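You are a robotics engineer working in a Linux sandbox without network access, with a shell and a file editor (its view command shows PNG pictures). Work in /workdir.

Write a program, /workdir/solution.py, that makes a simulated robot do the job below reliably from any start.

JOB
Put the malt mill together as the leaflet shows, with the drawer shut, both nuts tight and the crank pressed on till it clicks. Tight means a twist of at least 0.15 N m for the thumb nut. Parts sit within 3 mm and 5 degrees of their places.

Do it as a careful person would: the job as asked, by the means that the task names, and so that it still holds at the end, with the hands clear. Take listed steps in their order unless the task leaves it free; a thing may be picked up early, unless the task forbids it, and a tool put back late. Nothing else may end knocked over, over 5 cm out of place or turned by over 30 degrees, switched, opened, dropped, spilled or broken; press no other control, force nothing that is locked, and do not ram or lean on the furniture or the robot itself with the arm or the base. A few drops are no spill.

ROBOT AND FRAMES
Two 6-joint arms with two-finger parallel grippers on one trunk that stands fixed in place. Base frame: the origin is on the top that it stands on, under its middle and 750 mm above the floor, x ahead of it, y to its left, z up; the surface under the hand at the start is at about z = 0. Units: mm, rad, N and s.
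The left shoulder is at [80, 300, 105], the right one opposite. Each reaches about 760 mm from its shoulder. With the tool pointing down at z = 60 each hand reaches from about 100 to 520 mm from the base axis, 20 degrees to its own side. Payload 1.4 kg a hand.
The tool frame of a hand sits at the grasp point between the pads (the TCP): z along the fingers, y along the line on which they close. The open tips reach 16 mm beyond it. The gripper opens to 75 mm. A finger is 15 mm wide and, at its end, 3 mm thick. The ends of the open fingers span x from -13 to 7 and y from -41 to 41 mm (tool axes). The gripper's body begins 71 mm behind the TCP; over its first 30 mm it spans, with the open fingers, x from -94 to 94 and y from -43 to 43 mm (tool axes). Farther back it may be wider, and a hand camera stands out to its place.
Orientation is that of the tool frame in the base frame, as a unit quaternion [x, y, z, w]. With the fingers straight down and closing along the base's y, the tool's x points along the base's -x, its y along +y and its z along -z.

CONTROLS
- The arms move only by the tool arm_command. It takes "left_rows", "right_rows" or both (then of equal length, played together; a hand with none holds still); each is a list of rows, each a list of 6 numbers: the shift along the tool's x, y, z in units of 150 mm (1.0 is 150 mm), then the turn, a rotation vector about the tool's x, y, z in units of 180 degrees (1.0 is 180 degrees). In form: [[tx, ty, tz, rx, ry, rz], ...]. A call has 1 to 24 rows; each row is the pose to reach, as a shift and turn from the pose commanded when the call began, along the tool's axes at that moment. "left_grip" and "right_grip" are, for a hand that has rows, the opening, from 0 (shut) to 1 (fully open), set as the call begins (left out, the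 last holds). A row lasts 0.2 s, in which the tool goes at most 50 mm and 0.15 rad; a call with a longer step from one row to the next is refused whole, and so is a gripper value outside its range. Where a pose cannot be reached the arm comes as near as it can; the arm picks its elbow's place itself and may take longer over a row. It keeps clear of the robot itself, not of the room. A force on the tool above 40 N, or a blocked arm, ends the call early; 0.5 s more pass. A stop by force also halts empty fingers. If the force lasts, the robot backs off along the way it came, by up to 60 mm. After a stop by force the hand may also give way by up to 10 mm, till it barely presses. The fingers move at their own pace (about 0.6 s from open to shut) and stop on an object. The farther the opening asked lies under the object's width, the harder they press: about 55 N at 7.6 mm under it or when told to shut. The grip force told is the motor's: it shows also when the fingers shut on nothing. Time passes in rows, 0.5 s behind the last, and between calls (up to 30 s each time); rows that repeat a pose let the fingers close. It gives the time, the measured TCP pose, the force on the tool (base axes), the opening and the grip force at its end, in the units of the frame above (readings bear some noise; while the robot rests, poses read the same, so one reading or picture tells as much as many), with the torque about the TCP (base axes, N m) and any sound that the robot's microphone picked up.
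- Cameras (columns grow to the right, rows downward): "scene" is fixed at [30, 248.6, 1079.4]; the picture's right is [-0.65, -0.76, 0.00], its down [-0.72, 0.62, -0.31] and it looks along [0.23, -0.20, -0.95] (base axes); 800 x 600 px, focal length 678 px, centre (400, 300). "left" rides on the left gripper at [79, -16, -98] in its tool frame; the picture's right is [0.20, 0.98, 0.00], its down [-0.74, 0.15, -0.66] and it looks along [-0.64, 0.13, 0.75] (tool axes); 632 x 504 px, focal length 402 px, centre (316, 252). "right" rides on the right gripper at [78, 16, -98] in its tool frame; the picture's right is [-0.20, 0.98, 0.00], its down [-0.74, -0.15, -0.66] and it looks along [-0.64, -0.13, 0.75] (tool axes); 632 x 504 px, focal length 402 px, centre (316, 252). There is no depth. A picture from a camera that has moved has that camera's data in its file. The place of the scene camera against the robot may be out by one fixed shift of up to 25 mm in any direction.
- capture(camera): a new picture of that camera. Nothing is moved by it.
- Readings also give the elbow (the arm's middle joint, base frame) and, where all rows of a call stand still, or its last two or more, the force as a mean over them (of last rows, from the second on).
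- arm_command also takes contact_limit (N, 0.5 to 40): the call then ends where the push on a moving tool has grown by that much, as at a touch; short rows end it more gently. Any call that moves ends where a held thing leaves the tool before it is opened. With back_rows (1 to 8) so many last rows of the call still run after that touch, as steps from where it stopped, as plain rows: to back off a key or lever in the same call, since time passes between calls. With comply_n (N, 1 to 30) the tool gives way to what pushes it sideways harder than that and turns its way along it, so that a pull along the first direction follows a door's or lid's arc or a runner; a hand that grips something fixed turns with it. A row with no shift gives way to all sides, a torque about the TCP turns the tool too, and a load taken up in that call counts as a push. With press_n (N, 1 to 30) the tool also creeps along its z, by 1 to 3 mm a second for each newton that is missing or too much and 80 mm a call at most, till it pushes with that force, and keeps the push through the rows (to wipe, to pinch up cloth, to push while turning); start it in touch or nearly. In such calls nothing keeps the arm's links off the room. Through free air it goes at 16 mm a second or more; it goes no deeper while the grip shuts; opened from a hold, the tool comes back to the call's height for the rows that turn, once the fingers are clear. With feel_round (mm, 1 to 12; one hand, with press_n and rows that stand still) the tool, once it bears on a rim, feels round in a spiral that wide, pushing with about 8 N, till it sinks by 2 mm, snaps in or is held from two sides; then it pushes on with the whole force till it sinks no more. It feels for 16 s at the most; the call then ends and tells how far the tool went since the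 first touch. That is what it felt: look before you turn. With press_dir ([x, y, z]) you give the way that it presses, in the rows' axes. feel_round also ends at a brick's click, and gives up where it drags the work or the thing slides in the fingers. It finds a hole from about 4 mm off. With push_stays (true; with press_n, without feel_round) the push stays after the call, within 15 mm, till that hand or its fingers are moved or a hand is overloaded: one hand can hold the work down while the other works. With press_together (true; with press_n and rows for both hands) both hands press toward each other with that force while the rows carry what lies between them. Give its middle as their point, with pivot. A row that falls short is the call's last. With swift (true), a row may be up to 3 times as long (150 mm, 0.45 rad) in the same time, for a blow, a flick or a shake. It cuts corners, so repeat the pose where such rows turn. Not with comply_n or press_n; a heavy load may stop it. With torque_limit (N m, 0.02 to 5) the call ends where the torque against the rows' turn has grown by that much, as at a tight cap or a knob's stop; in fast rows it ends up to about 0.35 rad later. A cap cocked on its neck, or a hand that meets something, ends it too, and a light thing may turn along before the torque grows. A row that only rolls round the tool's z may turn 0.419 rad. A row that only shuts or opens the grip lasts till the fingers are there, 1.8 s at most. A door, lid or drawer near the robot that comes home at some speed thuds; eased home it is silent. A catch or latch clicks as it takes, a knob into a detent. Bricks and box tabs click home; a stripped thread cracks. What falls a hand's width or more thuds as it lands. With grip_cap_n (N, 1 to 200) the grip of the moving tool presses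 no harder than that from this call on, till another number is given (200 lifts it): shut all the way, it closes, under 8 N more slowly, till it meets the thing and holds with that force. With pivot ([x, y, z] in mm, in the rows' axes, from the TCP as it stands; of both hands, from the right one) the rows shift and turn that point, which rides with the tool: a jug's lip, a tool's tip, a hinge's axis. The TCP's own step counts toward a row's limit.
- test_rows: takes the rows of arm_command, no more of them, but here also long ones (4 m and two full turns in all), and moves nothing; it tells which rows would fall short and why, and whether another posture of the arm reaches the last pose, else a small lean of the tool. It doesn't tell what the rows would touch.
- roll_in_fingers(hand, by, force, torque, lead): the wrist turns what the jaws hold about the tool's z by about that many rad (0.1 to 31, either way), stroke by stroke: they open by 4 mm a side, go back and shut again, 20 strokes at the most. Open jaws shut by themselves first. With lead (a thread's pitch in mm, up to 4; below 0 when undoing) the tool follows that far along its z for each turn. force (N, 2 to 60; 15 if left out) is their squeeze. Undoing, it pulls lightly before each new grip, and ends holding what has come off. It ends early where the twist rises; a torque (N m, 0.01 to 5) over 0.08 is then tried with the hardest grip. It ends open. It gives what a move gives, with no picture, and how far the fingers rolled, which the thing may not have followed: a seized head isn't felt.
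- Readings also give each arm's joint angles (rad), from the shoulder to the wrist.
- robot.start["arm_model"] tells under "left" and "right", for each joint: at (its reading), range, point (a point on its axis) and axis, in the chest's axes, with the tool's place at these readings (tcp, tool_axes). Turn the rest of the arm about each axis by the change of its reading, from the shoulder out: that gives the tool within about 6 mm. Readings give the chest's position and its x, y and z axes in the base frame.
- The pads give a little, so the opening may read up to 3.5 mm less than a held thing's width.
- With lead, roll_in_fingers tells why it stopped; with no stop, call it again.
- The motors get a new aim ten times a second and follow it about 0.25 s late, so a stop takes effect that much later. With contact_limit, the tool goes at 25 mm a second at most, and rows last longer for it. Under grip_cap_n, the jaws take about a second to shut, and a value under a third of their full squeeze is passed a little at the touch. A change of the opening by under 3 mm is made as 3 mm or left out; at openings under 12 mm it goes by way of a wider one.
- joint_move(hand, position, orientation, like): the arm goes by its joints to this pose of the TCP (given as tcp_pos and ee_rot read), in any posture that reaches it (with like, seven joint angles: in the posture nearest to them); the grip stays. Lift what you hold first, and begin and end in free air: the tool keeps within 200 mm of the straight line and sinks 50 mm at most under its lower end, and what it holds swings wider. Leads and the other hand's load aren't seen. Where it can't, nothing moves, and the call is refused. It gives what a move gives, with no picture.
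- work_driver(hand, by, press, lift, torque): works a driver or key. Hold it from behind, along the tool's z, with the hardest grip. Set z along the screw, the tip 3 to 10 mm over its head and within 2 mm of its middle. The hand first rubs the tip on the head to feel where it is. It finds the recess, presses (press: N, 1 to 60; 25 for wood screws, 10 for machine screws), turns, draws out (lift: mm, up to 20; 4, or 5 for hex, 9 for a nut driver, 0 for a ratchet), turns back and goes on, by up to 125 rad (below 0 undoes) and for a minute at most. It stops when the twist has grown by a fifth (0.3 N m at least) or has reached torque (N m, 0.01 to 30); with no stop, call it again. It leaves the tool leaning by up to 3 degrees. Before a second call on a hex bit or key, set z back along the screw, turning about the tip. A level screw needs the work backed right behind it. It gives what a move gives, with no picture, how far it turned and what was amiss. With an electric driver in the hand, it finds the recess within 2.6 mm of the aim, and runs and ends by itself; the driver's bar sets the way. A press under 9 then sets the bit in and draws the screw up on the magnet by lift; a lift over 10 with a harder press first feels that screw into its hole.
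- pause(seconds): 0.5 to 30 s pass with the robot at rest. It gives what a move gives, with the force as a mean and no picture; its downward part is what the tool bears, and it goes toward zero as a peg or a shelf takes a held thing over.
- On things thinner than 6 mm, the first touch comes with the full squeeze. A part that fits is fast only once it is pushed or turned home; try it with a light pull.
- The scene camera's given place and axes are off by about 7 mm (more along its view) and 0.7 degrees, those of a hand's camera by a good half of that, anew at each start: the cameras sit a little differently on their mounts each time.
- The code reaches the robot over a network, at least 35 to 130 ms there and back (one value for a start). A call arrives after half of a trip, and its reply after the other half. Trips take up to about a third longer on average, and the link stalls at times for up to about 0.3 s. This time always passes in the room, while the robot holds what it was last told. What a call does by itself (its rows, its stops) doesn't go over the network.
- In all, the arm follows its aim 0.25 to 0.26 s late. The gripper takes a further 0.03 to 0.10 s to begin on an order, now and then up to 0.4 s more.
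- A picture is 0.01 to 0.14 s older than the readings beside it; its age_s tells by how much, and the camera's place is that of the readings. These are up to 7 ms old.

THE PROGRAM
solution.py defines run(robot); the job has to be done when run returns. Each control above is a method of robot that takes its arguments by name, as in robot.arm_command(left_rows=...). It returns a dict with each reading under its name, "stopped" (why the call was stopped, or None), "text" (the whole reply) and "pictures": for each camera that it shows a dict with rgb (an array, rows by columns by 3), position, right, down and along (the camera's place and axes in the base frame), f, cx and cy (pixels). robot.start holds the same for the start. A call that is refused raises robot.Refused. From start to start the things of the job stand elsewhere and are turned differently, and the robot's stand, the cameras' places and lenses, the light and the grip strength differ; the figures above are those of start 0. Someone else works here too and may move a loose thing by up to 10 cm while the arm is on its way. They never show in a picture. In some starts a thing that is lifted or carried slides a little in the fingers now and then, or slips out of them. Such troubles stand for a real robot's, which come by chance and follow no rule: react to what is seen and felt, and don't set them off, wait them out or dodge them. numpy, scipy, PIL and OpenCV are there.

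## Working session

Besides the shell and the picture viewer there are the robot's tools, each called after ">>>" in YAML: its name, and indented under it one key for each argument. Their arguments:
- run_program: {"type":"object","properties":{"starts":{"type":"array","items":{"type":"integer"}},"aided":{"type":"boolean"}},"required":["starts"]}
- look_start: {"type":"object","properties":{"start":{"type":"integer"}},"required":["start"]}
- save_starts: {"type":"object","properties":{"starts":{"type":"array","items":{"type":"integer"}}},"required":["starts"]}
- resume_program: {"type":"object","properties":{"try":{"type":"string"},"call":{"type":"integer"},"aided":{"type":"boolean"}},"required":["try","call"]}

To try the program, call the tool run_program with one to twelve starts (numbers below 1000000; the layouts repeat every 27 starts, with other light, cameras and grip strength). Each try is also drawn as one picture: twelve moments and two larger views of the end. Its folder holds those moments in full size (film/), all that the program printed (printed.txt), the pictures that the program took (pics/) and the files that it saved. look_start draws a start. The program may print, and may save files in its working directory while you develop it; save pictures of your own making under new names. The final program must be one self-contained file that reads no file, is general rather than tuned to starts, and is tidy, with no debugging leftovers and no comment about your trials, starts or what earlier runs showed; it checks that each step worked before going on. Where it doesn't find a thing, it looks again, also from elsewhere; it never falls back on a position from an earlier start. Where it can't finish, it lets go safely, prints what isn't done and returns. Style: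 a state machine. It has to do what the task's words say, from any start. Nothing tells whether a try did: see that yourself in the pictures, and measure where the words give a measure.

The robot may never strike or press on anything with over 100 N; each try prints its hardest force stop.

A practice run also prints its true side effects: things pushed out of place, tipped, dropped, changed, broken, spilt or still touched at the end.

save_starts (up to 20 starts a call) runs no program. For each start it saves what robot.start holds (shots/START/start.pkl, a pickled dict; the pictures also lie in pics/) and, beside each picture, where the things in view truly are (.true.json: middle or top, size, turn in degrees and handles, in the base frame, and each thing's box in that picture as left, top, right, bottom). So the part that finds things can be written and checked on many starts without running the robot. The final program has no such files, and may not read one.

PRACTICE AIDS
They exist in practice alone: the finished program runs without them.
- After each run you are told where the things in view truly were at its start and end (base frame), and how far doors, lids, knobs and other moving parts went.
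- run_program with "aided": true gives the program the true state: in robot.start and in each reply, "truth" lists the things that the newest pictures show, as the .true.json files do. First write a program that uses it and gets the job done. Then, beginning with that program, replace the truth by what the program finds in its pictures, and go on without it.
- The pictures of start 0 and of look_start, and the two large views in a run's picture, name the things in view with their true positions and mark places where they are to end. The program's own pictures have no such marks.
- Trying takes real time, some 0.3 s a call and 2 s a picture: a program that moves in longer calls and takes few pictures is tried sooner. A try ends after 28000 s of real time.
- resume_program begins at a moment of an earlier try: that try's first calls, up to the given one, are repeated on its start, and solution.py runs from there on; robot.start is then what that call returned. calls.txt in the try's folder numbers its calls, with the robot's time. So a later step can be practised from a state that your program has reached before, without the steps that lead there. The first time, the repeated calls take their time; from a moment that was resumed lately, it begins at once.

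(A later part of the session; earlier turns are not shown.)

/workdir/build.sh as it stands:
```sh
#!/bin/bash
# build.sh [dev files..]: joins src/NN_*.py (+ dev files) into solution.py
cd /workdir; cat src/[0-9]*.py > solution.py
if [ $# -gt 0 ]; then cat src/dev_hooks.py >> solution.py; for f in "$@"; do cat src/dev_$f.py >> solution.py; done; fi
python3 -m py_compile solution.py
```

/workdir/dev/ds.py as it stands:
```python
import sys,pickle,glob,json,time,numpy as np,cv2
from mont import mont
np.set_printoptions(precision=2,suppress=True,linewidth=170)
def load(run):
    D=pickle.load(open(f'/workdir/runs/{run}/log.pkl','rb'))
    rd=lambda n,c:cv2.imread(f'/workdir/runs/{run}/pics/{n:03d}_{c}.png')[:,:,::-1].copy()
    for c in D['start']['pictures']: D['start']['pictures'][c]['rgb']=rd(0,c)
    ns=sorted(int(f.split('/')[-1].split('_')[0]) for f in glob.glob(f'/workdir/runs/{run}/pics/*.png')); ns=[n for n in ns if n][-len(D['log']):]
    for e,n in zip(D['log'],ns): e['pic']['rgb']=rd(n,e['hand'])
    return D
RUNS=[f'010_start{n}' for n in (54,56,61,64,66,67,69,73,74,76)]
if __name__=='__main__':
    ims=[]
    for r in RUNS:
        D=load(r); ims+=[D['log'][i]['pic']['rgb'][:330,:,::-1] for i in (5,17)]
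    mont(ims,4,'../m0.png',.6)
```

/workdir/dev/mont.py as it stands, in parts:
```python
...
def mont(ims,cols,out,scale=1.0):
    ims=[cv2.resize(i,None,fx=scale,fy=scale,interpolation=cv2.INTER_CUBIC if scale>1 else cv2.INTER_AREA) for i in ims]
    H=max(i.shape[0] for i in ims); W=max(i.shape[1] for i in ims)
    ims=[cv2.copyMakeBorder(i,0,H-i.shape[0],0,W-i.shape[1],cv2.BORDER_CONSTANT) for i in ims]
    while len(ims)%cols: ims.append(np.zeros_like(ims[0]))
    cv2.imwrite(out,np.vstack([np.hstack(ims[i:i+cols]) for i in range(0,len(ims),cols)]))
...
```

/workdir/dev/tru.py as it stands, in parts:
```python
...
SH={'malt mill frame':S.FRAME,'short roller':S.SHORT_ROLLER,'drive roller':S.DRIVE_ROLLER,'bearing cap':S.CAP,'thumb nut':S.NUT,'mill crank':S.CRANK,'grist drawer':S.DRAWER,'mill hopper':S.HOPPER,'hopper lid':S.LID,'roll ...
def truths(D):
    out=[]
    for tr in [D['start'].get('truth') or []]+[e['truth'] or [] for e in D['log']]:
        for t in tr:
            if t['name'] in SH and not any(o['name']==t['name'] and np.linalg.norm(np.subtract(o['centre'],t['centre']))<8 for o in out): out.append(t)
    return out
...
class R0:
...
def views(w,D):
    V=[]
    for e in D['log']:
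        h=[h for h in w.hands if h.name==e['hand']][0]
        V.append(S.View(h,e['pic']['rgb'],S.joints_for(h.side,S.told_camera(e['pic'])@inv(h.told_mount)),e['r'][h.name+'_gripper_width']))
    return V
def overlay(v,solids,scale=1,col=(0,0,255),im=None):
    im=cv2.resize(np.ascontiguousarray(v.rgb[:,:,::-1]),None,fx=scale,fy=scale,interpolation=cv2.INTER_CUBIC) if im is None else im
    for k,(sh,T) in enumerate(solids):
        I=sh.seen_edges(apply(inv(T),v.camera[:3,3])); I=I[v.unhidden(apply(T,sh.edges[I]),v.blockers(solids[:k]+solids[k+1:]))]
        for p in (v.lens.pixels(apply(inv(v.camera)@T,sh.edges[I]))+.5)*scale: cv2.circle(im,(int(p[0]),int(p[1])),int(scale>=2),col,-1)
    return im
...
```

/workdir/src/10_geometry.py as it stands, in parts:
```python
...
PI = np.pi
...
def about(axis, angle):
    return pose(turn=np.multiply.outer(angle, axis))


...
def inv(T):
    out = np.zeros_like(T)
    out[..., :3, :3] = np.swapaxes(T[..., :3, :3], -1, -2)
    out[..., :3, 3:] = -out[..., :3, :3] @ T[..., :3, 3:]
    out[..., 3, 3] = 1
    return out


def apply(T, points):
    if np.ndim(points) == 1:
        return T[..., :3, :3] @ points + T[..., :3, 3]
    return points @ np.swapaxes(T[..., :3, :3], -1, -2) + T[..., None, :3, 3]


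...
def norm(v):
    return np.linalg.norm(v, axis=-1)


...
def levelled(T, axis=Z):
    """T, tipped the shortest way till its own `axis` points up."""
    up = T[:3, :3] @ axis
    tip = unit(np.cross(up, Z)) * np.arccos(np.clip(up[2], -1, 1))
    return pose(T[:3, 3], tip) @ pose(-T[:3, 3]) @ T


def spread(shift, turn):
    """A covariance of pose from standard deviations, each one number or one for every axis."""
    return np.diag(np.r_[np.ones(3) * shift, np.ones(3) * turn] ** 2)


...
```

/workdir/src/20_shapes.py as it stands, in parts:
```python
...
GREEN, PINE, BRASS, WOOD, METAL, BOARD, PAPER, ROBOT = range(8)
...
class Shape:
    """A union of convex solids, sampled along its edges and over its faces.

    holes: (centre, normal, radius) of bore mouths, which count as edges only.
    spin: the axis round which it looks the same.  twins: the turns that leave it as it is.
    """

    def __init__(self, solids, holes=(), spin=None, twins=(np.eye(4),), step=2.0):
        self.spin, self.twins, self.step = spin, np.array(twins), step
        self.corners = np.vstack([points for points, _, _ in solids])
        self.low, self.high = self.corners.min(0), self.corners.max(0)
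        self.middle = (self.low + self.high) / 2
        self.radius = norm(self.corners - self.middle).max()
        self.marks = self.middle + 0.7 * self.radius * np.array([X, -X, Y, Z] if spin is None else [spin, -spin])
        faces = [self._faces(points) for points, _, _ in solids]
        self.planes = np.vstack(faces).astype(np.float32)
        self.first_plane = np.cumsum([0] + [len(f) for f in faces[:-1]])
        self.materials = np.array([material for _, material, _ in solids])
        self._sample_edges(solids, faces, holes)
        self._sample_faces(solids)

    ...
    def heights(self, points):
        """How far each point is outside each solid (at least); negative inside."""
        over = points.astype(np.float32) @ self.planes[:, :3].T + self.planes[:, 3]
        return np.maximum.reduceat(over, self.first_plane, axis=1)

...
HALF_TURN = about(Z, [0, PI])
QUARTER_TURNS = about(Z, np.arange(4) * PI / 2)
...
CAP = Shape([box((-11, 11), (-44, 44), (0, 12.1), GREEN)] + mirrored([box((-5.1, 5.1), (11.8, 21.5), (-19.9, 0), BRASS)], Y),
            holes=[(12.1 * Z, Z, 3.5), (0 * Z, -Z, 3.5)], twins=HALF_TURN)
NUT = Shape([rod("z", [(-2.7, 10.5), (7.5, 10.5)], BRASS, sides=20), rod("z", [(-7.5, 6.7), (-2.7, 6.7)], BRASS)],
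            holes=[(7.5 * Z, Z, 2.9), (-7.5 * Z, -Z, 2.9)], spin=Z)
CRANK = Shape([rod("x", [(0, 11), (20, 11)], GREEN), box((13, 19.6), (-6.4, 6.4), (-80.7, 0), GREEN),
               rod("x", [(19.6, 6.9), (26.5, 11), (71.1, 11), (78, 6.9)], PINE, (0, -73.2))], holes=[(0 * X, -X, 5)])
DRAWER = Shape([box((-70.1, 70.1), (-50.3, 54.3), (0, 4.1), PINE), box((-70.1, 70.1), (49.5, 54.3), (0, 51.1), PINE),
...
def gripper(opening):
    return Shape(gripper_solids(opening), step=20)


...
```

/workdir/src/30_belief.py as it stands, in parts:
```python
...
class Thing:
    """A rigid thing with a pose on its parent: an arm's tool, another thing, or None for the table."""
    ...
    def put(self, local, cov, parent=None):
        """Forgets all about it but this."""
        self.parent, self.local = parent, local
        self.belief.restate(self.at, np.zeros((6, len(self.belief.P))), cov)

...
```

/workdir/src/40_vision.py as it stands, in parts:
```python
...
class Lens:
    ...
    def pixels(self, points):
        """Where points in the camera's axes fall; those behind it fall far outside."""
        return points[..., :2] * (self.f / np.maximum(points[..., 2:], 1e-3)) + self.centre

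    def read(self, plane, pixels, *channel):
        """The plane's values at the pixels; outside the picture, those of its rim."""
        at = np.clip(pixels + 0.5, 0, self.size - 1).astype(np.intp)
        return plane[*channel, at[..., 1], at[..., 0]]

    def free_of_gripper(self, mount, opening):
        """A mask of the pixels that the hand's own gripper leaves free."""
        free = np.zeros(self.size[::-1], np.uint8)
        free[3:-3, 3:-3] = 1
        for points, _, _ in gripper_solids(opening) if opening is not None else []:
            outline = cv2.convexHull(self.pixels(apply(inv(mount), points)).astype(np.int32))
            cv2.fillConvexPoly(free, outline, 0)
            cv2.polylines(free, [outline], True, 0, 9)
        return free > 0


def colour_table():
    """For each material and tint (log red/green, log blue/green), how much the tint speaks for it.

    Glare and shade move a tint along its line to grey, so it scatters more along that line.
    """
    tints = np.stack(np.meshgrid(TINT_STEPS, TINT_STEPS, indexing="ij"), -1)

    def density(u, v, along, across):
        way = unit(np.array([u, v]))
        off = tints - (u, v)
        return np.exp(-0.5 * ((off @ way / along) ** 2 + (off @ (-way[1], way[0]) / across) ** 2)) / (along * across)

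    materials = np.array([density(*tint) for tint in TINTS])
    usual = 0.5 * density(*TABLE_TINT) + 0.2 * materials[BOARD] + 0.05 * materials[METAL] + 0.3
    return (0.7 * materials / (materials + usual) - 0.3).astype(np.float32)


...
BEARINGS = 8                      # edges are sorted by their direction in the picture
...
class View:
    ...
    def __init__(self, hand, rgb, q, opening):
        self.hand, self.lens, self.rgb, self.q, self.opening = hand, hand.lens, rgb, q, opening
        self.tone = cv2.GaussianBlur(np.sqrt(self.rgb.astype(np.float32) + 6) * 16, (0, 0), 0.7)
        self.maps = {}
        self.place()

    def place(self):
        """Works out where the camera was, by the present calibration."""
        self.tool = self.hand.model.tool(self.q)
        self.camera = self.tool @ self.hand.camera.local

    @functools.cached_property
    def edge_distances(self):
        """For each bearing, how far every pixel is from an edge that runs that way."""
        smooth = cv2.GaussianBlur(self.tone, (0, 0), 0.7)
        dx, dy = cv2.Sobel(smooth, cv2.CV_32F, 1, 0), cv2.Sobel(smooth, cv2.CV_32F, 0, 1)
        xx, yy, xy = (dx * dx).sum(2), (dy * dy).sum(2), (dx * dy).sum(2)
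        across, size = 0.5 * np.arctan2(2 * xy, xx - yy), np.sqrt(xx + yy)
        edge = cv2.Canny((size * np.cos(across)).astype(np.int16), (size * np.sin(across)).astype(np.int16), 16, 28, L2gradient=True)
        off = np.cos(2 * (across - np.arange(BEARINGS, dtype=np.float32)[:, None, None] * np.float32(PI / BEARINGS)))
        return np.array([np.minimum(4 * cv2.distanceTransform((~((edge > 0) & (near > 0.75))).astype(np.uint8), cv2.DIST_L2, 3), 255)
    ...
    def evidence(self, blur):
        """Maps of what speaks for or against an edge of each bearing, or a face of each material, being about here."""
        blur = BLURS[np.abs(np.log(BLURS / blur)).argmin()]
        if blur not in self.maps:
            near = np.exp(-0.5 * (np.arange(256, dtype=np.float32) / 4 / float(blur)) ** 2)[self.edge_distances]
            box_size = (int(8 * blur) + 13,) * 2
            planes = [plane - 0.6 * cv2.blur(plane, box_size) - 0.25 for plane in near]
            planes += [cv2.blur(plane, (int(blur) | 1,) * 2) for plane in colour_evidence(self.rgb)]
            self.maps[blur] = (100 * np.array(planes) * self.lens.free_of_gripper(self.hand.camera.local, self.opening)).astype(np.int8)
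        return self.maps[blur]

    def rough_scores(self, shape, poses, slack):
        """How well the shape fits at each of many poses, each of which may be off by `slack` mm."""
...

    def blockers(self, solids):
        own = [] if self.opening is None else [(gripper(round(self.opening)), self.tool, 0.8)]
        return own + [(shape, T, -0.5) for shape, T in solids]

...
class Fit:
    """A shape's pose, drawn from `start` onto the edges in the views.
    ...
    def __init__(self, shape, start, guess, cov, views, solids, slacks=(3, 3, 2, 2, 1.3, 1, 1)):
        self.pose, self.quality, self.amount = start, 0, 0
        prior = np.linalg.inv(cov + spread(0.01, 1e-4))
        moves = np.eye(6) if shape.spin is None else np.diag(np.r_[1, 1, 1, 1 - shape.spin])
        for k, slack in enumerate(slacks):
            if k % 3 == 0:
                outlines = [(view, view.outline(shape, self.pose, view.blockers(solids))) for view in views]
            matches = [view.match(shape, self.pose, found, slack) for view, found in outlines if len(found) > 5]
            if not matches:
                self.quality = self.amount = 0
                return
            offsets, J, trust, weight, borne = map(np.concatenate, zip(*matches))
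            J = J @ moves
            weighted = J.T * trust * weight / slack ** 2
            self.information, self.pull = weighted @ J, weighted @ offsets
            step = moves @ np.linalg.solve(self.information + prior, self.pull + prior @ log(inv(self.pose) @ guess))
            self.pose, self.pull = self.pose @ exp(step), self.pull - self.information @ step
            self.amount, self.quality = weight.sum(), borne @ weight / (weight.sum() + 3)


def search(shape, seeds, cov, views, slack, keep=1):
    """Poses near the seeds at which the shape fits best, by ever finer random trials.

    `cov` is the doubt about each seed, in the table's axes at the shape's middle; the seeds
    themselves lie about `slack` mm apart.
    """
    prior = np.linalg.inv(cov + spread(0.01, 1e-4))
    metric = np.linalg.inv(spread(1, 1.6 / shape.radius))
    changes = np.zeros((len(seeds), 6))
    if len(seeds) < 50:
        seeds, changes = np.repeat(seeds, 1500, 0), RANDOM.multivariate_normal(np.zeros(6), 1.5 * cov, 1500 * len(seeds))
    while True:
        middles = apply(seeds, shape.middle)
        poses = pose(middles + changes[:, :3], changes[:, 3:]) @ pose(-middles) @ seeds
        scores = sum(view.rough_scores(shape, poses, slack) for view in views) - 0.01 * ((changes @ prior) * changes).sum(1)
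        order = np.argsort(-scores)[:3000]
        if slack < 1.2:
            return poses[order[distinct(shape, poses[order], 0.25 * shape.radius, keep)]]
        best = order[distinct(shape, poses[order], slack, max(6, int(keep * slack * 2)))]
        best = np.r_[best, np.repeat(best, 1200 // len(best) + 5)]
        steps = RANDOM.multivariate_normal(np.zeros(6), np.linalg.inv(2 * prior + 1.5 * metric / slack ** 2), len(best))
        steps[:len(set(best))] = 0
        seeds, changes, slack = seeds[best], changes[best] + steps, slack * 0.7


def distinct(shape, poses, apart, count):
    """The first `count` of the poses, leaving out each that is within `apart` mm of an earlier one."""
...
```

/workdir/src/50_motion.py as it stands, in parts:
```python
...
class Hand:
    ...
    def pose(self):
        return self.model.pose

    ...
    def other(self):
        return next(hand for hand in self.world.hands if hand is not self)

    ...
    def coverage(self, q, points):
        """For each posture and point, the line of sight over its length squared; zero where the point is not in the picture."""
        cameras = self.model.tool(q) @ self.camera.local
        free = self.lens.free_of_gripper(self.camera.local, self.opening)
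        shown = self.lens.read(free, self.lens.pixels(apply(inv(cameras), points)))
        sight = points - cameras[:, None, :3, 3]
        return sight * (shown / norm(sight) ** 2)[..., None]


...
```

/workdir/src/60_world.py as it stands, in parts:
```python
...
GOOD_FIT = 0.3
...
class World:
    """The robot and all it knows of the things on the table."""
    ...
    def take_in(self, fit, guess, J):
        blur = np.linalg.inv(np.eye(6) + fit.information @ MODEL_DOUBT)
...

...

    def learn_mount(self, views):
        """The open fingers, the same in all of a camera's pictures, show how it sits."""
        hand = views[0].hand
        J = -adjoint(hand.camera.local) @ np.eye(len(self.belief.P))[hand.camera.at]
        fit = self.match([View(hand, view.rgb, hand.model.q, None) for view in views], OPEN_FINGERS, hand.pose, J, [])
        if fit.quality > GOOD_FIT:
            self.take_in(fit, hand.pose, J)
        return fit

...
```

View /workdir/m0.png

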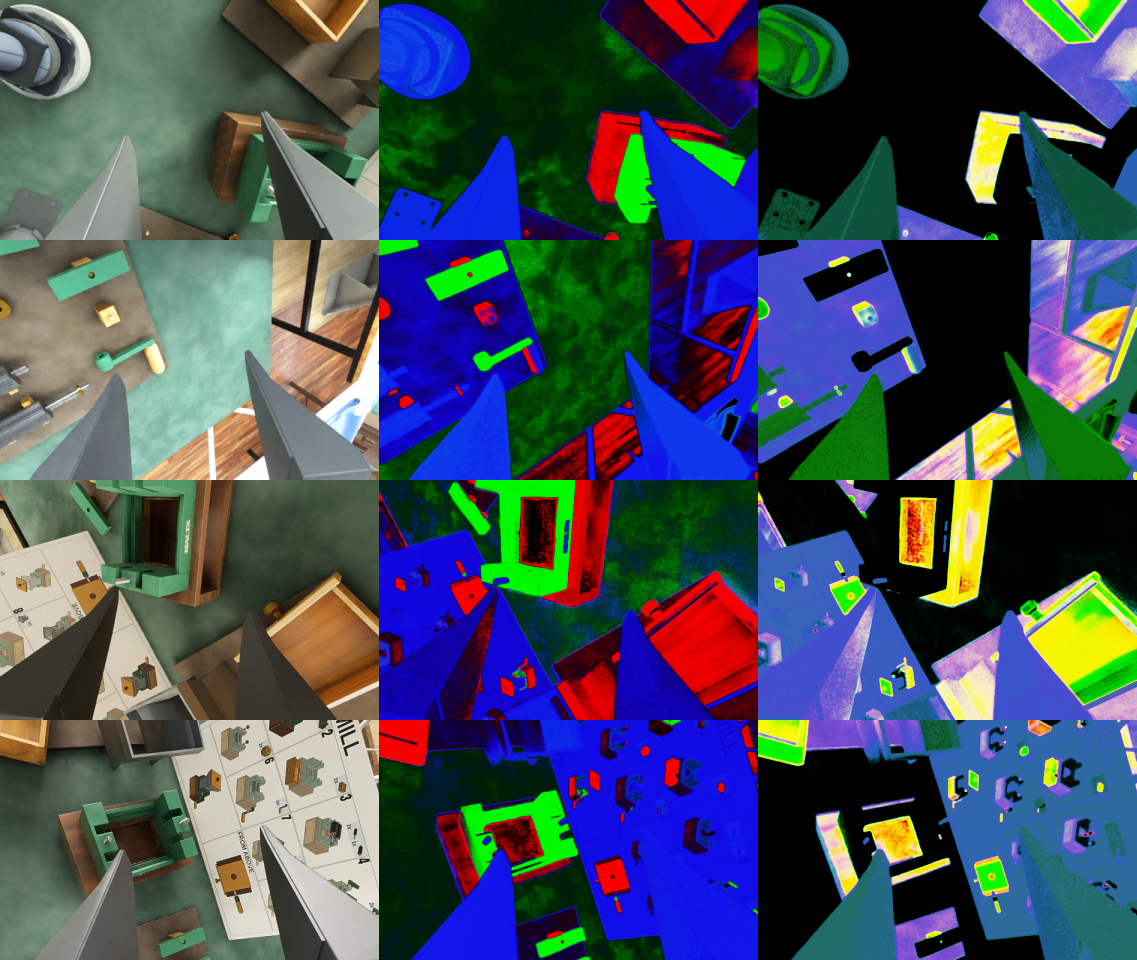

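```bash
cd /workdir; python3 - <<'E'
p='src/20_shapes.py'; s=open(p).read()
s=s.replace('''    spin: the axis round which it looks the same.  twins: the turns that leave it as it is.
    """

    def __init__(self, solids, holes=(), spin=None, twins=(np.eye(4),), step=2.0):
        self.spin, self.twins, self.step = spin, np.array(twins), step
''','''    spin: the axis round which it looks the same.  twins: the turns that leave it as it is.
    ups: those of its axes that may point up when it lies loose.
    """

    def __init__(self, solids, holes=(), spin=None, twins=(np.eye(4),), ups=(Z,), step=2.0):
        self.spin, self.twins, self.ups, self.step = spin, np.array(twins), ups, step
''')
s=s.replace('''    @functools.cached_property
    def skin(self):''','''    def resting(self, up, step):
        """Poses on the table, with the middle over the origin and `up` up, turned in steps of about `step` mm."""
        lying = levelled(about(Y, 1e-6), up)
        lying = pose(-np.r_[apply(lying, self.middle)[:2], apply(lying, self.corners)[:, 2].min()]) @ lying
        span = 2 * PI / (len(self.twins) if abs(up[2]) else 1)
        count = 1 if self.spin is not None and abs(up @ self.spin) else int(span * self.radius / step) + 1
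        return about(Z, np.arange(count) * span / count) @ lying

    @functools.cached_property
    def skin(self):''')
s=s.replace("(0 * Z, -Z, 3.5)], twins=HALF_TURN)","(0 * Z, -Z, 3.5)], twins=HALF_TURN, ups=(Z, X, -Z))")
s=s.replace("(-7.5 * Z, -Z, 2.9)], spin=Z)","(-7.5 * Z, -Z, 2.9)], spin=Z, ups=(Z, X, -Z))")
s=s.replace("holes=[(0 * X, -X, 5)])","holes=[(0 * X, -X, 5)],\n              ups=(Y, -Y))")
open(p,'w').write(s)

p='src/40_vision.py'; s=open(p).read()
s=s.replace('''    def blockers(self, solids):''','''    def colour_scores(self, material, points, slack):
        """How much the colours speak for the material being at each of the points."""
        local = apply(inv(self.camera), points)
        return self.lens.read(self.evidence(slack * self.lens.f / 350)[BEARINGS + material], self.lens.pixels(local)) / 100

    def blockers(self, solids):''')
open(p,'w').write(s)

p='src/60_world.py'; s=open(p).read()
s=s.replace('''    def learn_mount(''','''    def candidates(self, thing, views, low, high, loose=None):
        """The best fits of a thing that lies loose between the table's points `low` and `high`."""
        shape, step = thing.shape, 3 + 0.16 * thing.shape.radius
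        places = np.array(list(itertools.product(*(np.arange(a, b + step, step) for a, b in zip(low, high)), [4])))
        material = np.bincount(shape.spot_materials).argmax()
        seeds = []
        for up in shape.ups:
            rests = shape.resting(up, 1.3 * step)
            hints = sum(view.colour_scores(material, places + apply(rests[0], shape.middle), step / 2) for view in views)
            seeds.append((pose(places[np.argsort(-hints)[:max(150, len(places) // 25)], None]) @ rests).reshape(-1, 4, 4))
        if loose is None:
            tip = min(0.2, 14 / shape.radius)
            loose = spread((step, step, 8), (tip, tip, step / shape.radius))
        solids = self.solids(but=thing)
        starts = search(shape, np.concatenate(seeds), loose, views, 0.55 * step, keep=5)
        fits = [Fit(shape, T, T, spread(3, 3 / shape.radius), views, solids) for T in starts if not self.sunk(shape, T, solids)]
        return sorted(fits, key=lambda fit: -fit.quality * fit.amount / (fit.amount + 15))

    @staticmethod
    def sunk(shape, T, solids):
        """Whether a shape at T would be deep in the table or in one of the solids."""
        points = apply(T, shape.skin)
        depths = [-points[:, 2]] + [-other.heights(apply(inv(at), points)).min(1) for other, at in solids]
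        return np.mean(np.max(depths, 0) > 0) > 0.3

    def adopt(self, thing, fit):
        thing.put(fit.pose, spread(2, 2 / thing.shape.radius))

    def learn_mount(''')
s=s.replace("        if fit.quality > GOOD_FIT:\n            self.take_in(fit, hand.pose, J)","        if fit.quality > GOOD_FIT / 2:\n            self.take_in(fit, hand.pose, J)")
open(p,'w').write(s)
E
./build.sh survey; cd dev; cat > det.py <<'E'
from tru import *
AREA={'frame':((200,-260),(500,260)),'leaf':((520,-250),(720,250))}
order=['malt mill frame','roller board','hopper board','malt mill leaflet','grist drawer','hopper lid','mill hopper','drive roller','short roller','mill crank','bearing cap','bearing cap','thumb nut','thumb nut']
for r in [RUNS[int(a)] for a in sys.argv[1:]] or RUNS:
    D=load(r); w=S.World(R0(D)); C=pickle.load(open(f'/workdir/runs/{r}/cal.pkl','rb')); V=views(w,D); TR=truths(D)
    for v,(cam,tool) in zip(V,C['cams']): v.camera,v.tool=cam,tool; v.hand.camera.local=inv(tool)@cam
    print(r)
    for n in order:
        t=S.Thing(w.belief,n,SH[n]); w.things.append(t); t0=time.time()
        lo,hi=((100,-600),(560,600)) if 'leaf' not in n else AREA['leaf']
        F=w.candidates(t,V,lo,hi)
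        if not F: print('  none',n); continue
        w.adopt(t,F[0])
        c=lambda f:apply(f.pose,t.shape.middle)
        e=lambda f:min([np.linalg.norm((c(f)-u['centre'])) for u in TR if u['name']==n] or [-1])
        print('  %-18s'%n,'%4.1fs'%(time.time()-t0),' '.join('q%.2f a%4d e%5.1f up%2d |'%(f.quality,f.amount,e(f),np.degrees(np.arccos(f.pose[2,2]))) for f in F[:3]),'  <<<<' if e(F[0])>4 else '')
    mont([overlay(V[i],w.solids())[:400] for i in (2,5,7,14,17,20)],3,'../m0.png',.8)
E
python3 det.py 0 3
```

```text
010_start54
  malt mill frame     5.3s q0.47 a2425 e  1.9 up 0 | q0.43 a2496 e  1.9 up 0 | 
  none roller board
  hopper board        1.8s q0.22 a2709 e  1.2 up 0 | 
  malt mill leaflet   1.2s q0.42 a 966 e  6.5 up 3 |   <<<<
  grist drawer        1.1s q0.46 a 696 e  1.6 up 0 | 
  hopper lid          0.9s q0.37 a1168 e  1.4 up 0 | 
  mill hopper         1.3s q0.45 a 951 e  1.1 up 0 | 
  drive roller        0.9s q0.36 a 893 e  0.8 up 3 | 
  none short roller
  mill crank          1.0s q0.40 a 954 e  1.2 up89 | 
  bearing cap         1.2s q0.50 a 790 e  1.2 up 0 | q0.30 a 783 e  2.0 up 5 | 
  none bearing cap
  thumb nut           1.3s q0.53 a 333 e  1.2 up 2 | q0.52 a 333 e  1.2 up 2 | q0.52 a 329 e  1.2 up 2 | 
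  none thumb nut
010_start64
  malt mill frame     3.9s q0.42 a2193 e  1.3 up 0 | 
  roller board        2.2s q0.25 a1868 e  0.6 up 0 | 
  hopper board        1.9s q0.14 a2979 e  1.6 up 1 | 
  malt mill leaflet   1.2s q0.13 a1090 e 15.0 up 4 |   <<<<
  grist drawer        1.0s q0.42 a 938 e  0.4 up 0 | 
  hopper lid          0.8s q0.33 a1379 e  1.0 up11 | 
  none mill hopper
  none drive roller
  short roller        0.7s q0.36 a 674 e  1.1 up 7 | 
  mill crank          0.9s q0.08 a 165 e333.5 up84 |   <<<<
  bearing cap         1.1s q0.50 a 635 e  0.5 up 0 | q0.48 a 650 e  0.8 up 3 | 
  none bearing cap
  thumb nut           1.1s q0.55 a 238 e  1.5 up 1 | q0.55 a 237 e  1.5 up 1 | q0.55 a 238 e  1.5 up 1 | 
  none thumb nut
```

View /workdir/m0.png

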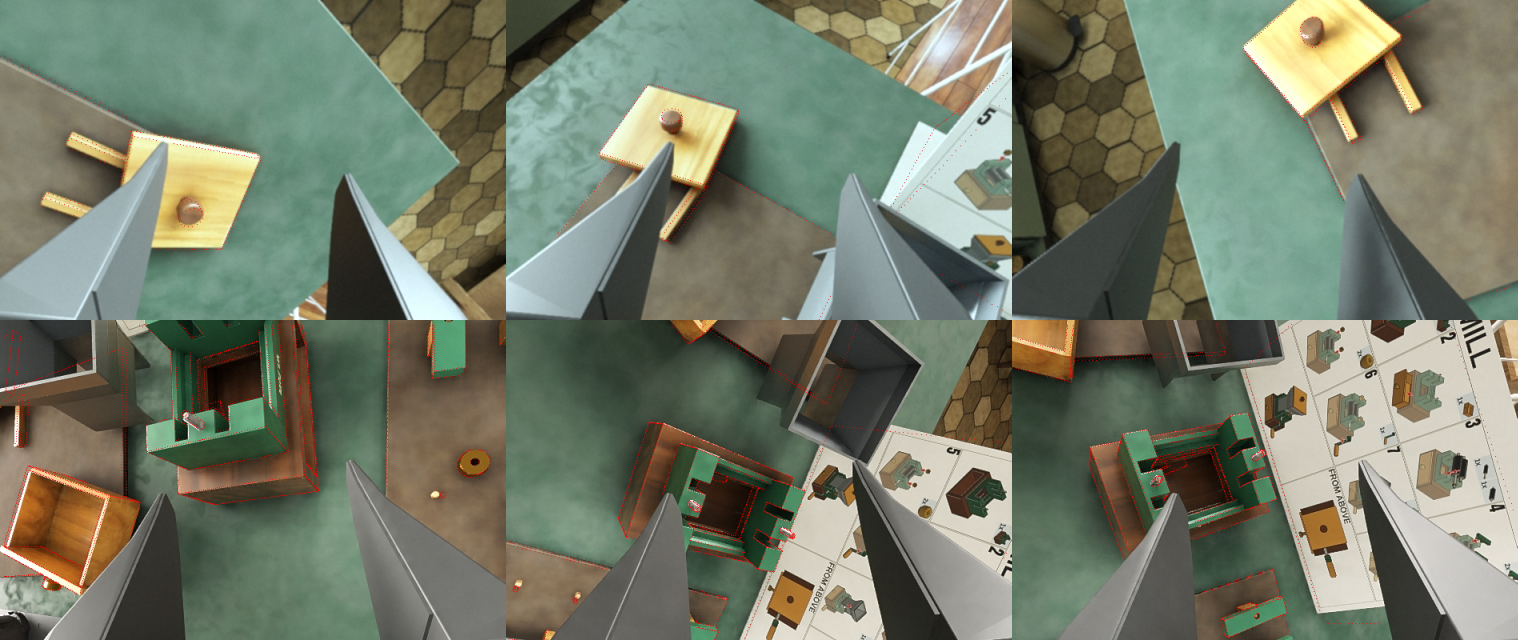

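```bash
cd /workdir; python3 - <<'E'
p='src/40_vision.py'; s=open(p).read()
s=s.replace('''        if slack < 1.2:
            return poses[order[distinct(shape, poses[order], 0.25 * shape.radius, keep)]]
        best = order[distinct(shape, poses[order], slack, max(6, int(keep * slack * 2)))]
        best = np.r_[best, np.repeat(best, 1200 // len(best) + 5)]
''','''        peaks = order[distinct(shape, poses[order], 0.3 * shape.radius + slack, int(keep * max(slack, 1.2) ** 0.7))]
        if slack < 1.2:
            return poses[peaks]
        best = np.union1d(peaks, order[distinct(shape, poses[order], slack, 5 + int(slack))])
        best = np.r_[best, np.repeat(best, 1200 // len(best) + 20)]
''')
open(p,'w').write(s)
p='src/60_world.py'; s=open(p).read()
a=s.index("    def candidates"); b=s.index("    def adopt")
s=s[:a]+'''    def candidates(self, thing, views, low, high, loose=None):
        """The best fits of a thing that lies loose between the table's points `low` and `high`."""
        shape, step, solids = thing.shape, 3 + 0.16 * thing.shape.radius, self.solids(but=thing)
        places = np.array(list(itertools.product(*(np.arange(a, b + step, step) for a, b in zip(low, high)), [4])))
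        for other, T in solids:
            if other.radius < 3 * shape.radius and not np.all(other.materials[0] == BOARD) and shape.materials[0] != BOARD:
                places = places[norm(places[:, :2] - apply(T, other.middle)[:2]) > 0.4 * (other.high - other.low)[:2].min() + 2]
        seeds = []
        for up in shape.ups:
            rests = shape.resting(up, 1.3 * step)
            hints = sum(view.colour_scores(shape.materials[0], places + apply(rests[0], shape.middle), step / 2) for view in views)
            seeds.append((pose(places[np.argsort(-hints)[:max(250, len(places) // 15)], None]) @ rests).reshape(-1, 4, 4))
        if loose is None:
            tip = min(0.2, 14 / shape.radius)
            loose = spread((step, step, 8), (tip, tip, step / shape.radius))

        def best_fits(starts):
            fits = [Fit(shape, T, T, spread(3, 3 / shape.radius), views, solids) for T in starts if not sunk(shape, T, solids)]
            return sorted(fits, key=lambda fit: -fit.merit)

        fits = best_fits(search(shape, np.concatenate(seeds), loose, views, 0.55 * step, keep=5))
        if fits and shape.spin is None:
            middle = apply(fits[0].pose, shape.middle)
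            turned = pose(middle) @ QUARTER_TURNS[1:] @ pose(-middle) @ fits[0].pose
            fits += best_fits([search(shape, T[None], loose / 4, views, 0.2 * step)[0] for T in turned])
        return sorted(fits, key=lambda fit: -fit.merit)

'''+s[b:]
s+='''

def sunk(shape, T, solids):
    """Whether a shape at T would be deep in the table or in one of the solids."""
    points = apply(T, shape.spots[::4] - shape.spot_faces[::4])
    inside = np.any([other.heights(apply(inv(at), points)).min(1) < 0 for other, at in solids], 0)
    return np.mean(inside | (points[:, 2] < -4)) > 0.35
'''
open(p,'w').write(s)
p='src/40_vision.py'; s=open(p).read()
s=s.replace('''            self.amount, self.quality = weight.sum(), borne @ weight / (weight.sum() + 3)
''','''            self.amount, self.quality = weight.sum(), borne @ weight / (weight.sum() + 3)

    @property
    def merit(self):
        return self.quality * self.amount / (self.amount + 15)
''')
open(p,'w').write(s)
E
./build.sh survey; cd dev; sed -i "s/^order=.*/order=['malt mill frame','malt mill leaflet','grist drawer','hopper lid','mill hopper','roller board','hopper board','drive roller','short roller','mill crank','bearing cap','bearing cap','thumb nut','thumb nut']/; s/F\[:3\]/F[:2]/" det.py; export OMP_NUM_THREADS=1 OPENBLAS_NUM_THREADS=1; python3 det.py 0 1 2 3 4 > a.txt & python3 det.py 5 6 7 8 9 > b.txt; wait; cat a.txt b.txt | grep -E "start|<<<|none|board|hopper  "
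```

```text
010_start54
  malt mill leaflet   3.5s q0.41 a 967 e  6.5 up 3 | q0.21 a 868 e138.6 up 5 |   <<<<
  mill hopper         3.0s q0.43 a1006 e  1.0 up 0 | q0.43 a1015 e  1.0 up 0 | 
  roller board        4.9s q0.27 a2237 e  1.5 up 0 | q0.22 a2306 e  1.6 up 0 | 
  hopper board        3.7s q0.34 a1724 e  2.7 up 0 | q0.33 a1773 e  2.0 up 0 | 
010_start56
  malt mill leaflet   3.7s q0.18 a1088 e 13.3 up 0 | q0.12 a1097 e  5.6 up 1 |   <<<<
  none mill hopper
  roller board        5.1s q0.31 a2408 e  0.7 up 0 | q0.23 a2475 e  0.7 up 0 | 
  hopper board        4.4s q0.30 a2292 e  1.2 up 0 | q0.30 a2300 e  0.9 up 0 | 
  short roller        1.0s q0.20 a 709 e452.2 up 3 | q0.13 a 703 e451.5 up 3 |   <<<<
  mill crank          3.2s q0.10 a 984 e177.4 up104 | q0.06 a1079 e193.4 up109 |   <<<<
010_start61
  malt mill leaflet   5.3s q0.18 a1340 e 22.6 up 7 | q0.15 a1376 e 11.0 up 5 |   <<<<
  mill hopper         3.4s q0.38 a2172 e  0.9 up 0 | q0.38 a2171 e  0.9 up 0 | 
  roller board        4.0s q0.28 a1718 e  1.5 up 0 | q0.19 a1875 e  1.3 up 0 | 
  hopper board        4.7s q0.34 a2056 e  1.6 up 0 | q0.31 a1988 e  1.6 up 1 | 
  none drive roller
  none short roller
  mill crank          2.6s q0.10 a 642 e121.9 up94 | q0.10 a 692 e114.8 up93 |   <<<<
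  thumb nut           1.4s q0.17 a 197 e216.2 up81 | q0.14 a 209 e215.7 up72 |   <<<<
010_start64
  malt mill leaflet   3.5s q0.18 a1039 e 15.7 up 5 | q0.14 a1014 e114.0 up 6 |   <<<<
  none mill hopper
  roller board        4.4s q0.24 a1869 e  0.8 up 0 | q0.23 a1935 e  0.2 up 0 | 
  hopper board        4.6s q0.17 a2320 e  2.9 up 0 | q0.17 a1989 e  2.2 up 0 | 
  drive roller        1.0s q0.05 a 491 e325.3 up15 |   <<<<
  thumb nut           1.6s q0.36 a  73 e329.9 up91 | q0.32 a  62 e325.3 up27 |   <<<<
010_start66
  malt mill leaflet   4.4s q0.32 a1020 e 20.4 up 5 | q0.25 a1002 e 51.6 up 2 |   <<<<
  mill hopper         3.2s q0.45 a1664 e  0.6 up 0 | q0.45 a1662 e  0.6 up 0 | 
  roller board        4.3s q0.32 a1684 e  0.5 up 0 | q0.23 a1786 e  0.9 up 0 | 
  hopper board        4.2s q0.53 a1496 e  1.1 up 0 | q0.43 a1854 e  1.1 up 0 | 
  drive roller        1.1s q0.06 a 690 e421.2 up 5 |   <<<<
  none short roller
  mill crank          2.5s q0.14 a 772 e157.0 up70 | q0.07 a 494 e395.3 up86 |   <<<<
  none bearing cap
  none thumb nut
010_start67
  mill hopper         3.1s q0.53 a 764 e  0.4 up 0 | q0.52 a 755 e  0.3 up 0 | 
  roller board        5.2s q0.29 a2225 e  0.5 up 0 | q0.23 a1337 e535.3 up 0 | 
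  hopper board        4.1s q0.37 a1872 e  0.4 up 0 | q0.36 a2012 e  0.3 up 0 | 
  mill crank          2.6s q0.19 a 408 e314.0 up93 | q0.18 a 407 e315.2 up76 |   <<<<
010_start69
  none mill hopper
  roller board        5.0s q0.34 a2365 e  0.6 up 0 | q0.24 a2488 e  0.7 up 0 | 
  hopper board        4.8s q0.35 a1872 e  0.9 up 0 | q0.28 a2186 e  3.0 up 0 | 
  none drive roller
  mill crank          2.9s q0.10 a 272 e319.5 up81 | q0.08 a 754 e102.5 up74 |   <<<<
010_start73
  malt mill leaflet   4.5s q0.33 a1203 e 20.4 up 1 | q0.24 a1182 e 11.4 up 2 |   <<<<
  mill hopper         3.1s q0.46 a1564 e  1.5 up 0 | q0.46 a1557 e  1.5 up 0 | 
  roller board        4.7s q0.28 a2122 e  0.3 up 0 | q0.22 a2184 e  0.3 up 0 | 
  hopper board        5.2s q0.34 a2550 e  1.4 up 0 | q0.34 a2657 e  1.4 up 0 | 
  drive roller        1.1s q0.04 a 490 e472.3 up14 |   <<<<
  none short roller
  mill crank          3.1s q0.14 a 330 e326.5 up91 | q0.11 a 322 e335.7 up94 |   <<<<
  none bearing cap
  none thumb nut
010_start74
  malt mill leaflet   4.1s q0.43 a 906 e 17.2 up 2 | q0.39 a 941 e 13.8 up 2 |   <<<<
  none mill hopper
  roller board        4.5s q0.30 a1585 e  0.7 up 0 | q0.23 a2265 e  1.0 up 0 | 
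  hopper board        4.5s q0.41 a1705 e  1.7 up 1 | q0.38 a1879 e  1.2 up 0 | 
  drive roller        1.3s q0.09 a 494 e475.9 up 5 | q0.06 a 500 e514.1 up 3 |   <<<<
  short roller        0.9s q0.22 a 487 e330.8 up18 | q0.17 a 543 e329.4 up 7 |   <<<<
  none thumb nut
010_start76
  malt mill leaflet   3.7s q0.38 a1091 e  5.8 up 2 | q0.16 a 927 e125.4 up 2 |   <<<<
  mill hopper         2.7s q0.51 a1013 e  0.7 up 0 | q0.51 a1012 e  0.7 up 0 | 
  roller board        4.3s q0.33 a2675 e  1.2 up 0 | q0.23 a2693 e  1.3 up 0 | 
  hopper board        3.6s q0.35 a1375 e  1.2 up 0 | q0.35 a1400 e  1.2 up 0 | 
  short roller        0.9s q0.17 a 716 e341.1 up14 | q0.10 a 881 e335.4 up13 |   <<<<
  mill crank          3.0s q0.08 a 940 e198.0 up107 | q0.04 a1129 e172.3 up107 |   <<<<
```

```bash
cd /workdir/dev; cat > t2.py <<'E'
from tru import *
for r in [RUNS[int(a)] for a in sys.argv[1:]]:
    D=load(r); w=S.World(R0(D)); C=pickle.load(open(f'/workdir/runs/{r}/cal.pkl','rb')); V=views(w,D); TR=truths(D)
    for v,(cam,tool) in zip(V,C['cams']): v.camera,v.tool=cam,tool; v.hand.camera.local=inv(tool)@cam
    for n,T in C['things']:
        if 'board' in n or 'leaf' in n: continue
        sh=SH[n]; step=3+.16*sh.radius
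        P=pose(np.c_[np.random.uniform(100,560,4000),np.random.uniform(-600,600,4000),np.full(4000,4)])@about(Z,np.random.uniform(0,7,4000))@sh.resting(sh.ups[0],50)[0]
        out=[]
        for sl in (.55*step,.3*step,1.2):
            s=np.array([v.rough_scores(sh,np.r_[T[None],P],sl) for v in V]); t=s.sum(0); k=t[1:].argmax()
            out.append('true %.2f (n %d) best %.2f (n %d) at %s'%(t[0],(s[:,0]!=0).sum(),t[1:].max(),(s[:,k+1]!=0).sum(),P[k,:2,3].round()))
        print('%-16s'%n,apply(T,sh.middle).round(),' | '.join(out))
E
python3 t2.py 1 2
```

```text
malt mill frame  [298. -11.  78.] true 4.37 (n 11) best 2.40 (n 12) at [306. -18.] | true 4.99 (n 11) best 2.03 (n 12) at [306. -18.] | true 5.27 (n 11) best 0.16 (n 12) at [306. -18.]
mill hopper      [435. 196.  80.] true 1.70 (n 14) best 1.52 (n 14) at [445. 196.] | true 1.87 (n 14) best 1.17 (n 14) at [445. 196.] | true 1.61 (n 14) best 0.32 (n 11) at [560.  87.]
grist drawer     [273. 261.  36.] true 3.11 (n 11) best 2.57 (n 12) at [278. 249.] | true 3.23 (n 11) best 2.06 (n 12) at [278. 249.] | true 3.27 (n 11) best 1.08 (n 10) at [317. 265.]
drive roller     [ 288. -333.   30.] true 2.72 (n 7) best 2.14 (n 13) at [559. 177.] | true 2.88 (n 7) best 1.70 (n 9) at [ 263. -333.] | true 2.46 (n 7) best 0.86 (n 9) at [ 263. -333.]
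mill crank       [ 442. -345.   19.] true 2.89 (n 7) best 1.55 (n 7) at [ 399. -308.] | true 2.82 (n 7) best 1.03 (n 7) at [ 399. -308.] | true 2.66 (n 7) best 0.18 (n 9) at [232. 235.]
short roller     [ 265. -267.   30.] true 2.90 (n 6) best 1.98 (n 10) at [ 557. -111.] | true 2.97 (n 6) best 1.52 (n 10) at [558.  34.] | true 2.70 (n 6) best 1.05 (n 10) at [558.  34.]
bearing cap      [ 440. -255.   28.] true 3.43 (n 8) best 1.32 (n 11) at [ 427. -140.] | true 3.89 (n 8) best 0.22 (n 11) at [ 427. -140.] | true 3.60 (n 8) best -0.03 (n 1) at [115. 567.]
thumb nut        [ 223. -213.   16.] true 4.14 (n 7) best 3.69 (n 9) at [ 327. -198.] | true 4.23 (n 7) best 2.02 (n 9) at [ 327. -198.] | true 4.23 (n 7) best 2.02 (n 9) at [ 327. -198.]
thumb nut        [ 329. -192.   15.] true 7.03 (n 9) best 5.75 (n 9) at [ 327. -192.] | true 7.07 (n 9) best 4.48 (n 9) at [ 327. -192.] | true 7.07 (n 9) best 4.48 (n 9) at [ 327. -192.]
malt mill frame  [291. -48.  78.] true 3.52 (n 11) best 2.76 (n 11) at [289. -41.] | true 4.09 (n 11) best 2.68 (n 11) at [289. -41.] | true 4.22 (n 11) best 1.03 (n 11) at [289. -41.]
mill hopper      [357. 123.  80.] true 3.81 (n 12) best 3.19 (n 14) at [372. 118.] | true 4.18 (n 12) best 2.31 (n 14) at [372. 118.] | true 4.00 (n 12) best 1.12 (n 13) at [330. 128.]
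grist drawer     [202. 198.  36.] true 2.20 (n 10) best 2.44 (n 11) at [213. 196.] | true 2.34 (n 10) best 2.24 (n 11) at [213. 196.] | true 2.19 (n 10) best 1.16 (n 11) at [213. 196.]
drive roller     [ 229. -384.   30.] true 1.86 (n 6) best 2.83 (n 11) at [527. -46.] | true 1.82 (n 6) best 2.16 (n 11) at [494. -43.] | true 1.39 (n 6) best 1.14 (n 9) at [ 568. -243.]
mill crank       [ 382. -396.   19.] true 4.21 (n 7) best 1.09 (n 8) at [ 495. -445.] | true 4.35 (n 7) best 0.69 (n 8) at [ 495. -445.] | true 3.70 (n 7) best 0.13 (n 7) at [ 84. 154.]
short roller     [ 206. -319.   30.] true 2.11 (n 5) best 2.61 (n 11) at [519.  19.] | true 2.14 (n 5) best 1.79 (n 10) at [517. 164.] | true 1.88 (n 5) best 1.40 (n 11) at [538.  25.]
bearing cap      [ 352. -283.   24.] true 3.66 (n 8) best 1.35 (n 10) at [322. -79.] | true 4.08 (n 8) best 0.53 (n 10) at [342. -46.] | true 3.77 (n 8) best -0.01 (n 1) at [101. 575.]
bearing cap      [ 387. -197.   16.] true 4.87 (n 8) best 3.17 (n 8) at [ 353. -282.] | true 5.32 (n 8) best 2.93 (n 8) at [ 353. -282.] | true 5.00 (n 8) best 2.07 (n 8) at [ 353. -282.]
thumb nut        [ 164. -436.   16.] true 0.42 (n 2) best 2.68 (n 8) at [ 387. -307.] | true 0.40 (n 2) best 1.71 (n 7) at [ 421. -417.] | true 0.22 (n 2) best 1.71 (n 7) at [ 421. -417.]
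thumb nut        [ 266. -275.   15.] true 3.75 (n 5) best 2.34 (n 7) at [ 420. -420.] | true 3.47 (n 5) best 1.84 (n 7) at [ 421. -427.] | true 3.47 (n 5) best 1.84 (n 7) at [ 421. -427.]
```

```bash
cd /workdir; python3 - <<'E'
p='src/20_shapes.py'; s=open(p).read()
s=s.replace("        self.corners = np.vstack([points for points, _, _ in solids])\n","        self.pieces = [points for points, _, _ in solids]\n        self.corners = np.vstack(self.pieces)\n")
s=s.replace("with the middle over the origin","with the first solid over the origin").replace("apply(lying, self.middle)[:2], apply(lying, self.corners)","apply(lying, self.pieces[0].mean(0))[:2], apply(lying, self.corners)")
open(p,'w').write(s)
p='src/40_vision.py'; s=open(p).read()
a=s.index("    def free_of_gripper"); b=s.index("def colour_table")
s=s[:a]+'''    def free_of(self, solids):
        """A mask of the pixels that the solids, given as (shape, pose in the camera's axes), leave free."""
        free = np.zeros(self.size[::-1], np.uint8)
        free[3:-3, 3:-3] = 1
        for shape, T in solids:
            for points in shape.pieces:
                points = apply(T, points)
                if points[:, 2].max() > 0:
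                    points[:, 2] = np.maximum(points[:, 2], 5)
                    outline = cv2.convexHull(self.pixels(points).astype(np.int32))
                    cv2.fillConvexPoly(free, outline, 0)
                    cv2.polylines(free, [outline], True, 0, 9)
        return free > 0


'''+s[b:]
s=s.replace("        self.maps = {}\n        self.place()\n","        self.maps = {}\n        self.place()\n        self.overlook([])\n")
s=s.replace('''    @functools.cached_property
    def edge_distances''','''    def overlook(self, solids):
        """Searches are to pass over the gripper and these solids."""
        own = [] if self.opening is None else [(gripper(round(self.opening)), self.tool)]
        self.free = self.lens.free_of([(shape, inv(self.camera) @ T) for shape, T in own + solids])

    @functools.cached_property
    def edge_distances''')
s=s.replace('''            self.maps[blur] = (100 * np.array(planes) * self.lens.free_of_gripper(self.hand.camera.local, self.opening)).astype(np.int8)
        return self.maps[blur]''','''            self.maps[blur] = (100 * np.array(planes)).astype(np.int8)
        return self.maps[blur] * self.free''')
open(p,'w').write(s)
p='src/50_motion.py'; s=open(p).read()
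s=s.replace("free = self.lens.free_of_gripper(self.camera.local, self.opening)","free = self.lens.free_of([(gripper(round(self.opening)), inv(self.camera.local))])")
open(p,'w').write(s)
p='src/60_world.py'; s=open(p).read()
a=s.index("        for other, T in solids:\n            if other.radius"); b=s.index("        if loose is None")
s=s[:a]+'''        for view in views:
            view.overlook([(other, T) for other, T in solids if other.materials[0] != BOARD])
        seeds = []
        for up in shape.ups:
            rests = shape.resting(up, 1.3 * step)
            hearts = places + apply(rests[0], shape.pieces[0].mean(0))
            hints = sum(view.colour_scores(shape.materials[0], hearts, step / 2) for view in views)
            chosen = np.argsort(-hints)[:min(2000, 20000 // len(rests) // len(shape.ups))]
            seeds.append((pose(places[chosen, None]) @ rests).reshape(-1, 4, 4))
'''+s[b:]
open(p,'w').write(s)
E
./build.sh survey; cd dev; export OMP_NUM_THREADS=1 OPENBLAS_NUM_THREADS=1; python3 det.py 0 1 2 3 4 > a.txt & python3 det.py 5 6 7 8 9 > b.txt; wait; cat a.txt b.txt | grep -E "start|<<<|none" | grep -v leaflet; head -16 a.txt
```

```text
010_start54
010_start56
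  drive roller        2.1s q0.27 a 842 e 64.0 up11 | q0.26 a 836 e  1.1 up 9 |   <<<<
  short roller        1.8s q0.23 a 631 e 65.9 up 6 | q0.10 a 654 e 69.3 up 6 |   <<<<
010_start61
  drive roller        1.7s q0.39 a 460 e 79.2 up 8 | q0.34 a 577 e  1.3 up 8 |   <<<<
  short roller        1.6s q0.33 a 414 e 64.6 up 1 | q0.14 a 330 e 72.8 up 3 |   <<<<
  none thumb nut
010_start64
  drive roller        1.9s q0.30 a 749 e 79.2 up 6 | q0.27 a 840 e 64.5 up 4 |   <<<<
  short roller        1.5s q0.23 a 371 e 66.3 up 5 | q0.10 a 350 e 63.0 up18 |   <<<<
  none thumb nut
010_start66
  none thumb nut
010_start67
010_start69
010_start73
010_start74
  grist drawer        3.4s q0.20 a 925 e  6.1 up 6 | q0.16 a1360 e254.0 up21 |   <<<<
  none thumb nut
010_start76
010_start54
  malt mill frame     9.4s q0.47 a2425 e  1.9 up 0 | q0.43 a2496 e  1.9 up 0 | 
  malt mill leaflet   3.9s q0.43 a 971 e  6.2 up 2 | q0.14 a 994 e  2.5 up 3 |   <<<<
  grist drawer        3.7s q0.46 a 699 e  1.6 up 0 | q0.18 a 981 e 29.5 up 2 | 
  hopper lid          2.9s q0.37 a1168 e  1.3 up 0 | q0.37 a1168 e  1.4 up 0 | 
  mill hopper         4.4s q0.44 a1011 e  1.0 up 0 | q0.44 a1020 e  1.0 up 0 | 
  roller board        5.4s q0.26 a2236 e  1.6 up 0 | q0.21 a2306 e  1.5 up 0 | 
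  hopper board        4.6s q0.34 a1780 e  3.4 up 0 | q0.33 a1727 e  1.3 up 0 | 
  drive roller        2.3s q0.36 a 893 e  0.8 up15 | q0.29 a 690 e 45.8 up 9 | 
  short roller        1.9s q0.45 a 527 e  0.6 up 9 | q0.19 a 522 e  7.8 up12 | 
  mill crank          3.3s q0.40 a 955 e  1.2 up89 | q0.31 a 952 e  2.7 up91 | 
  bearing cap         3.0s q0.52 a 775 e  1.2 up 0 | q0.52 a 774 e  1.2 up 0 | 
  bearing cap         2.9s q0.50 a 746 e  1.6 up 2 | q0.50 a 746 e  1.6 up 2 | 
  thumb nut           1.3s q0.52 a 333 e  1.2 up 1 | q0.52 a 332 e  1.3 up 1 | 
  thumb nut           1.2s q0.48 a 279 e  1.6 up13 | q0.47 a 279 e  1.6 up14 | 
010_start56
```

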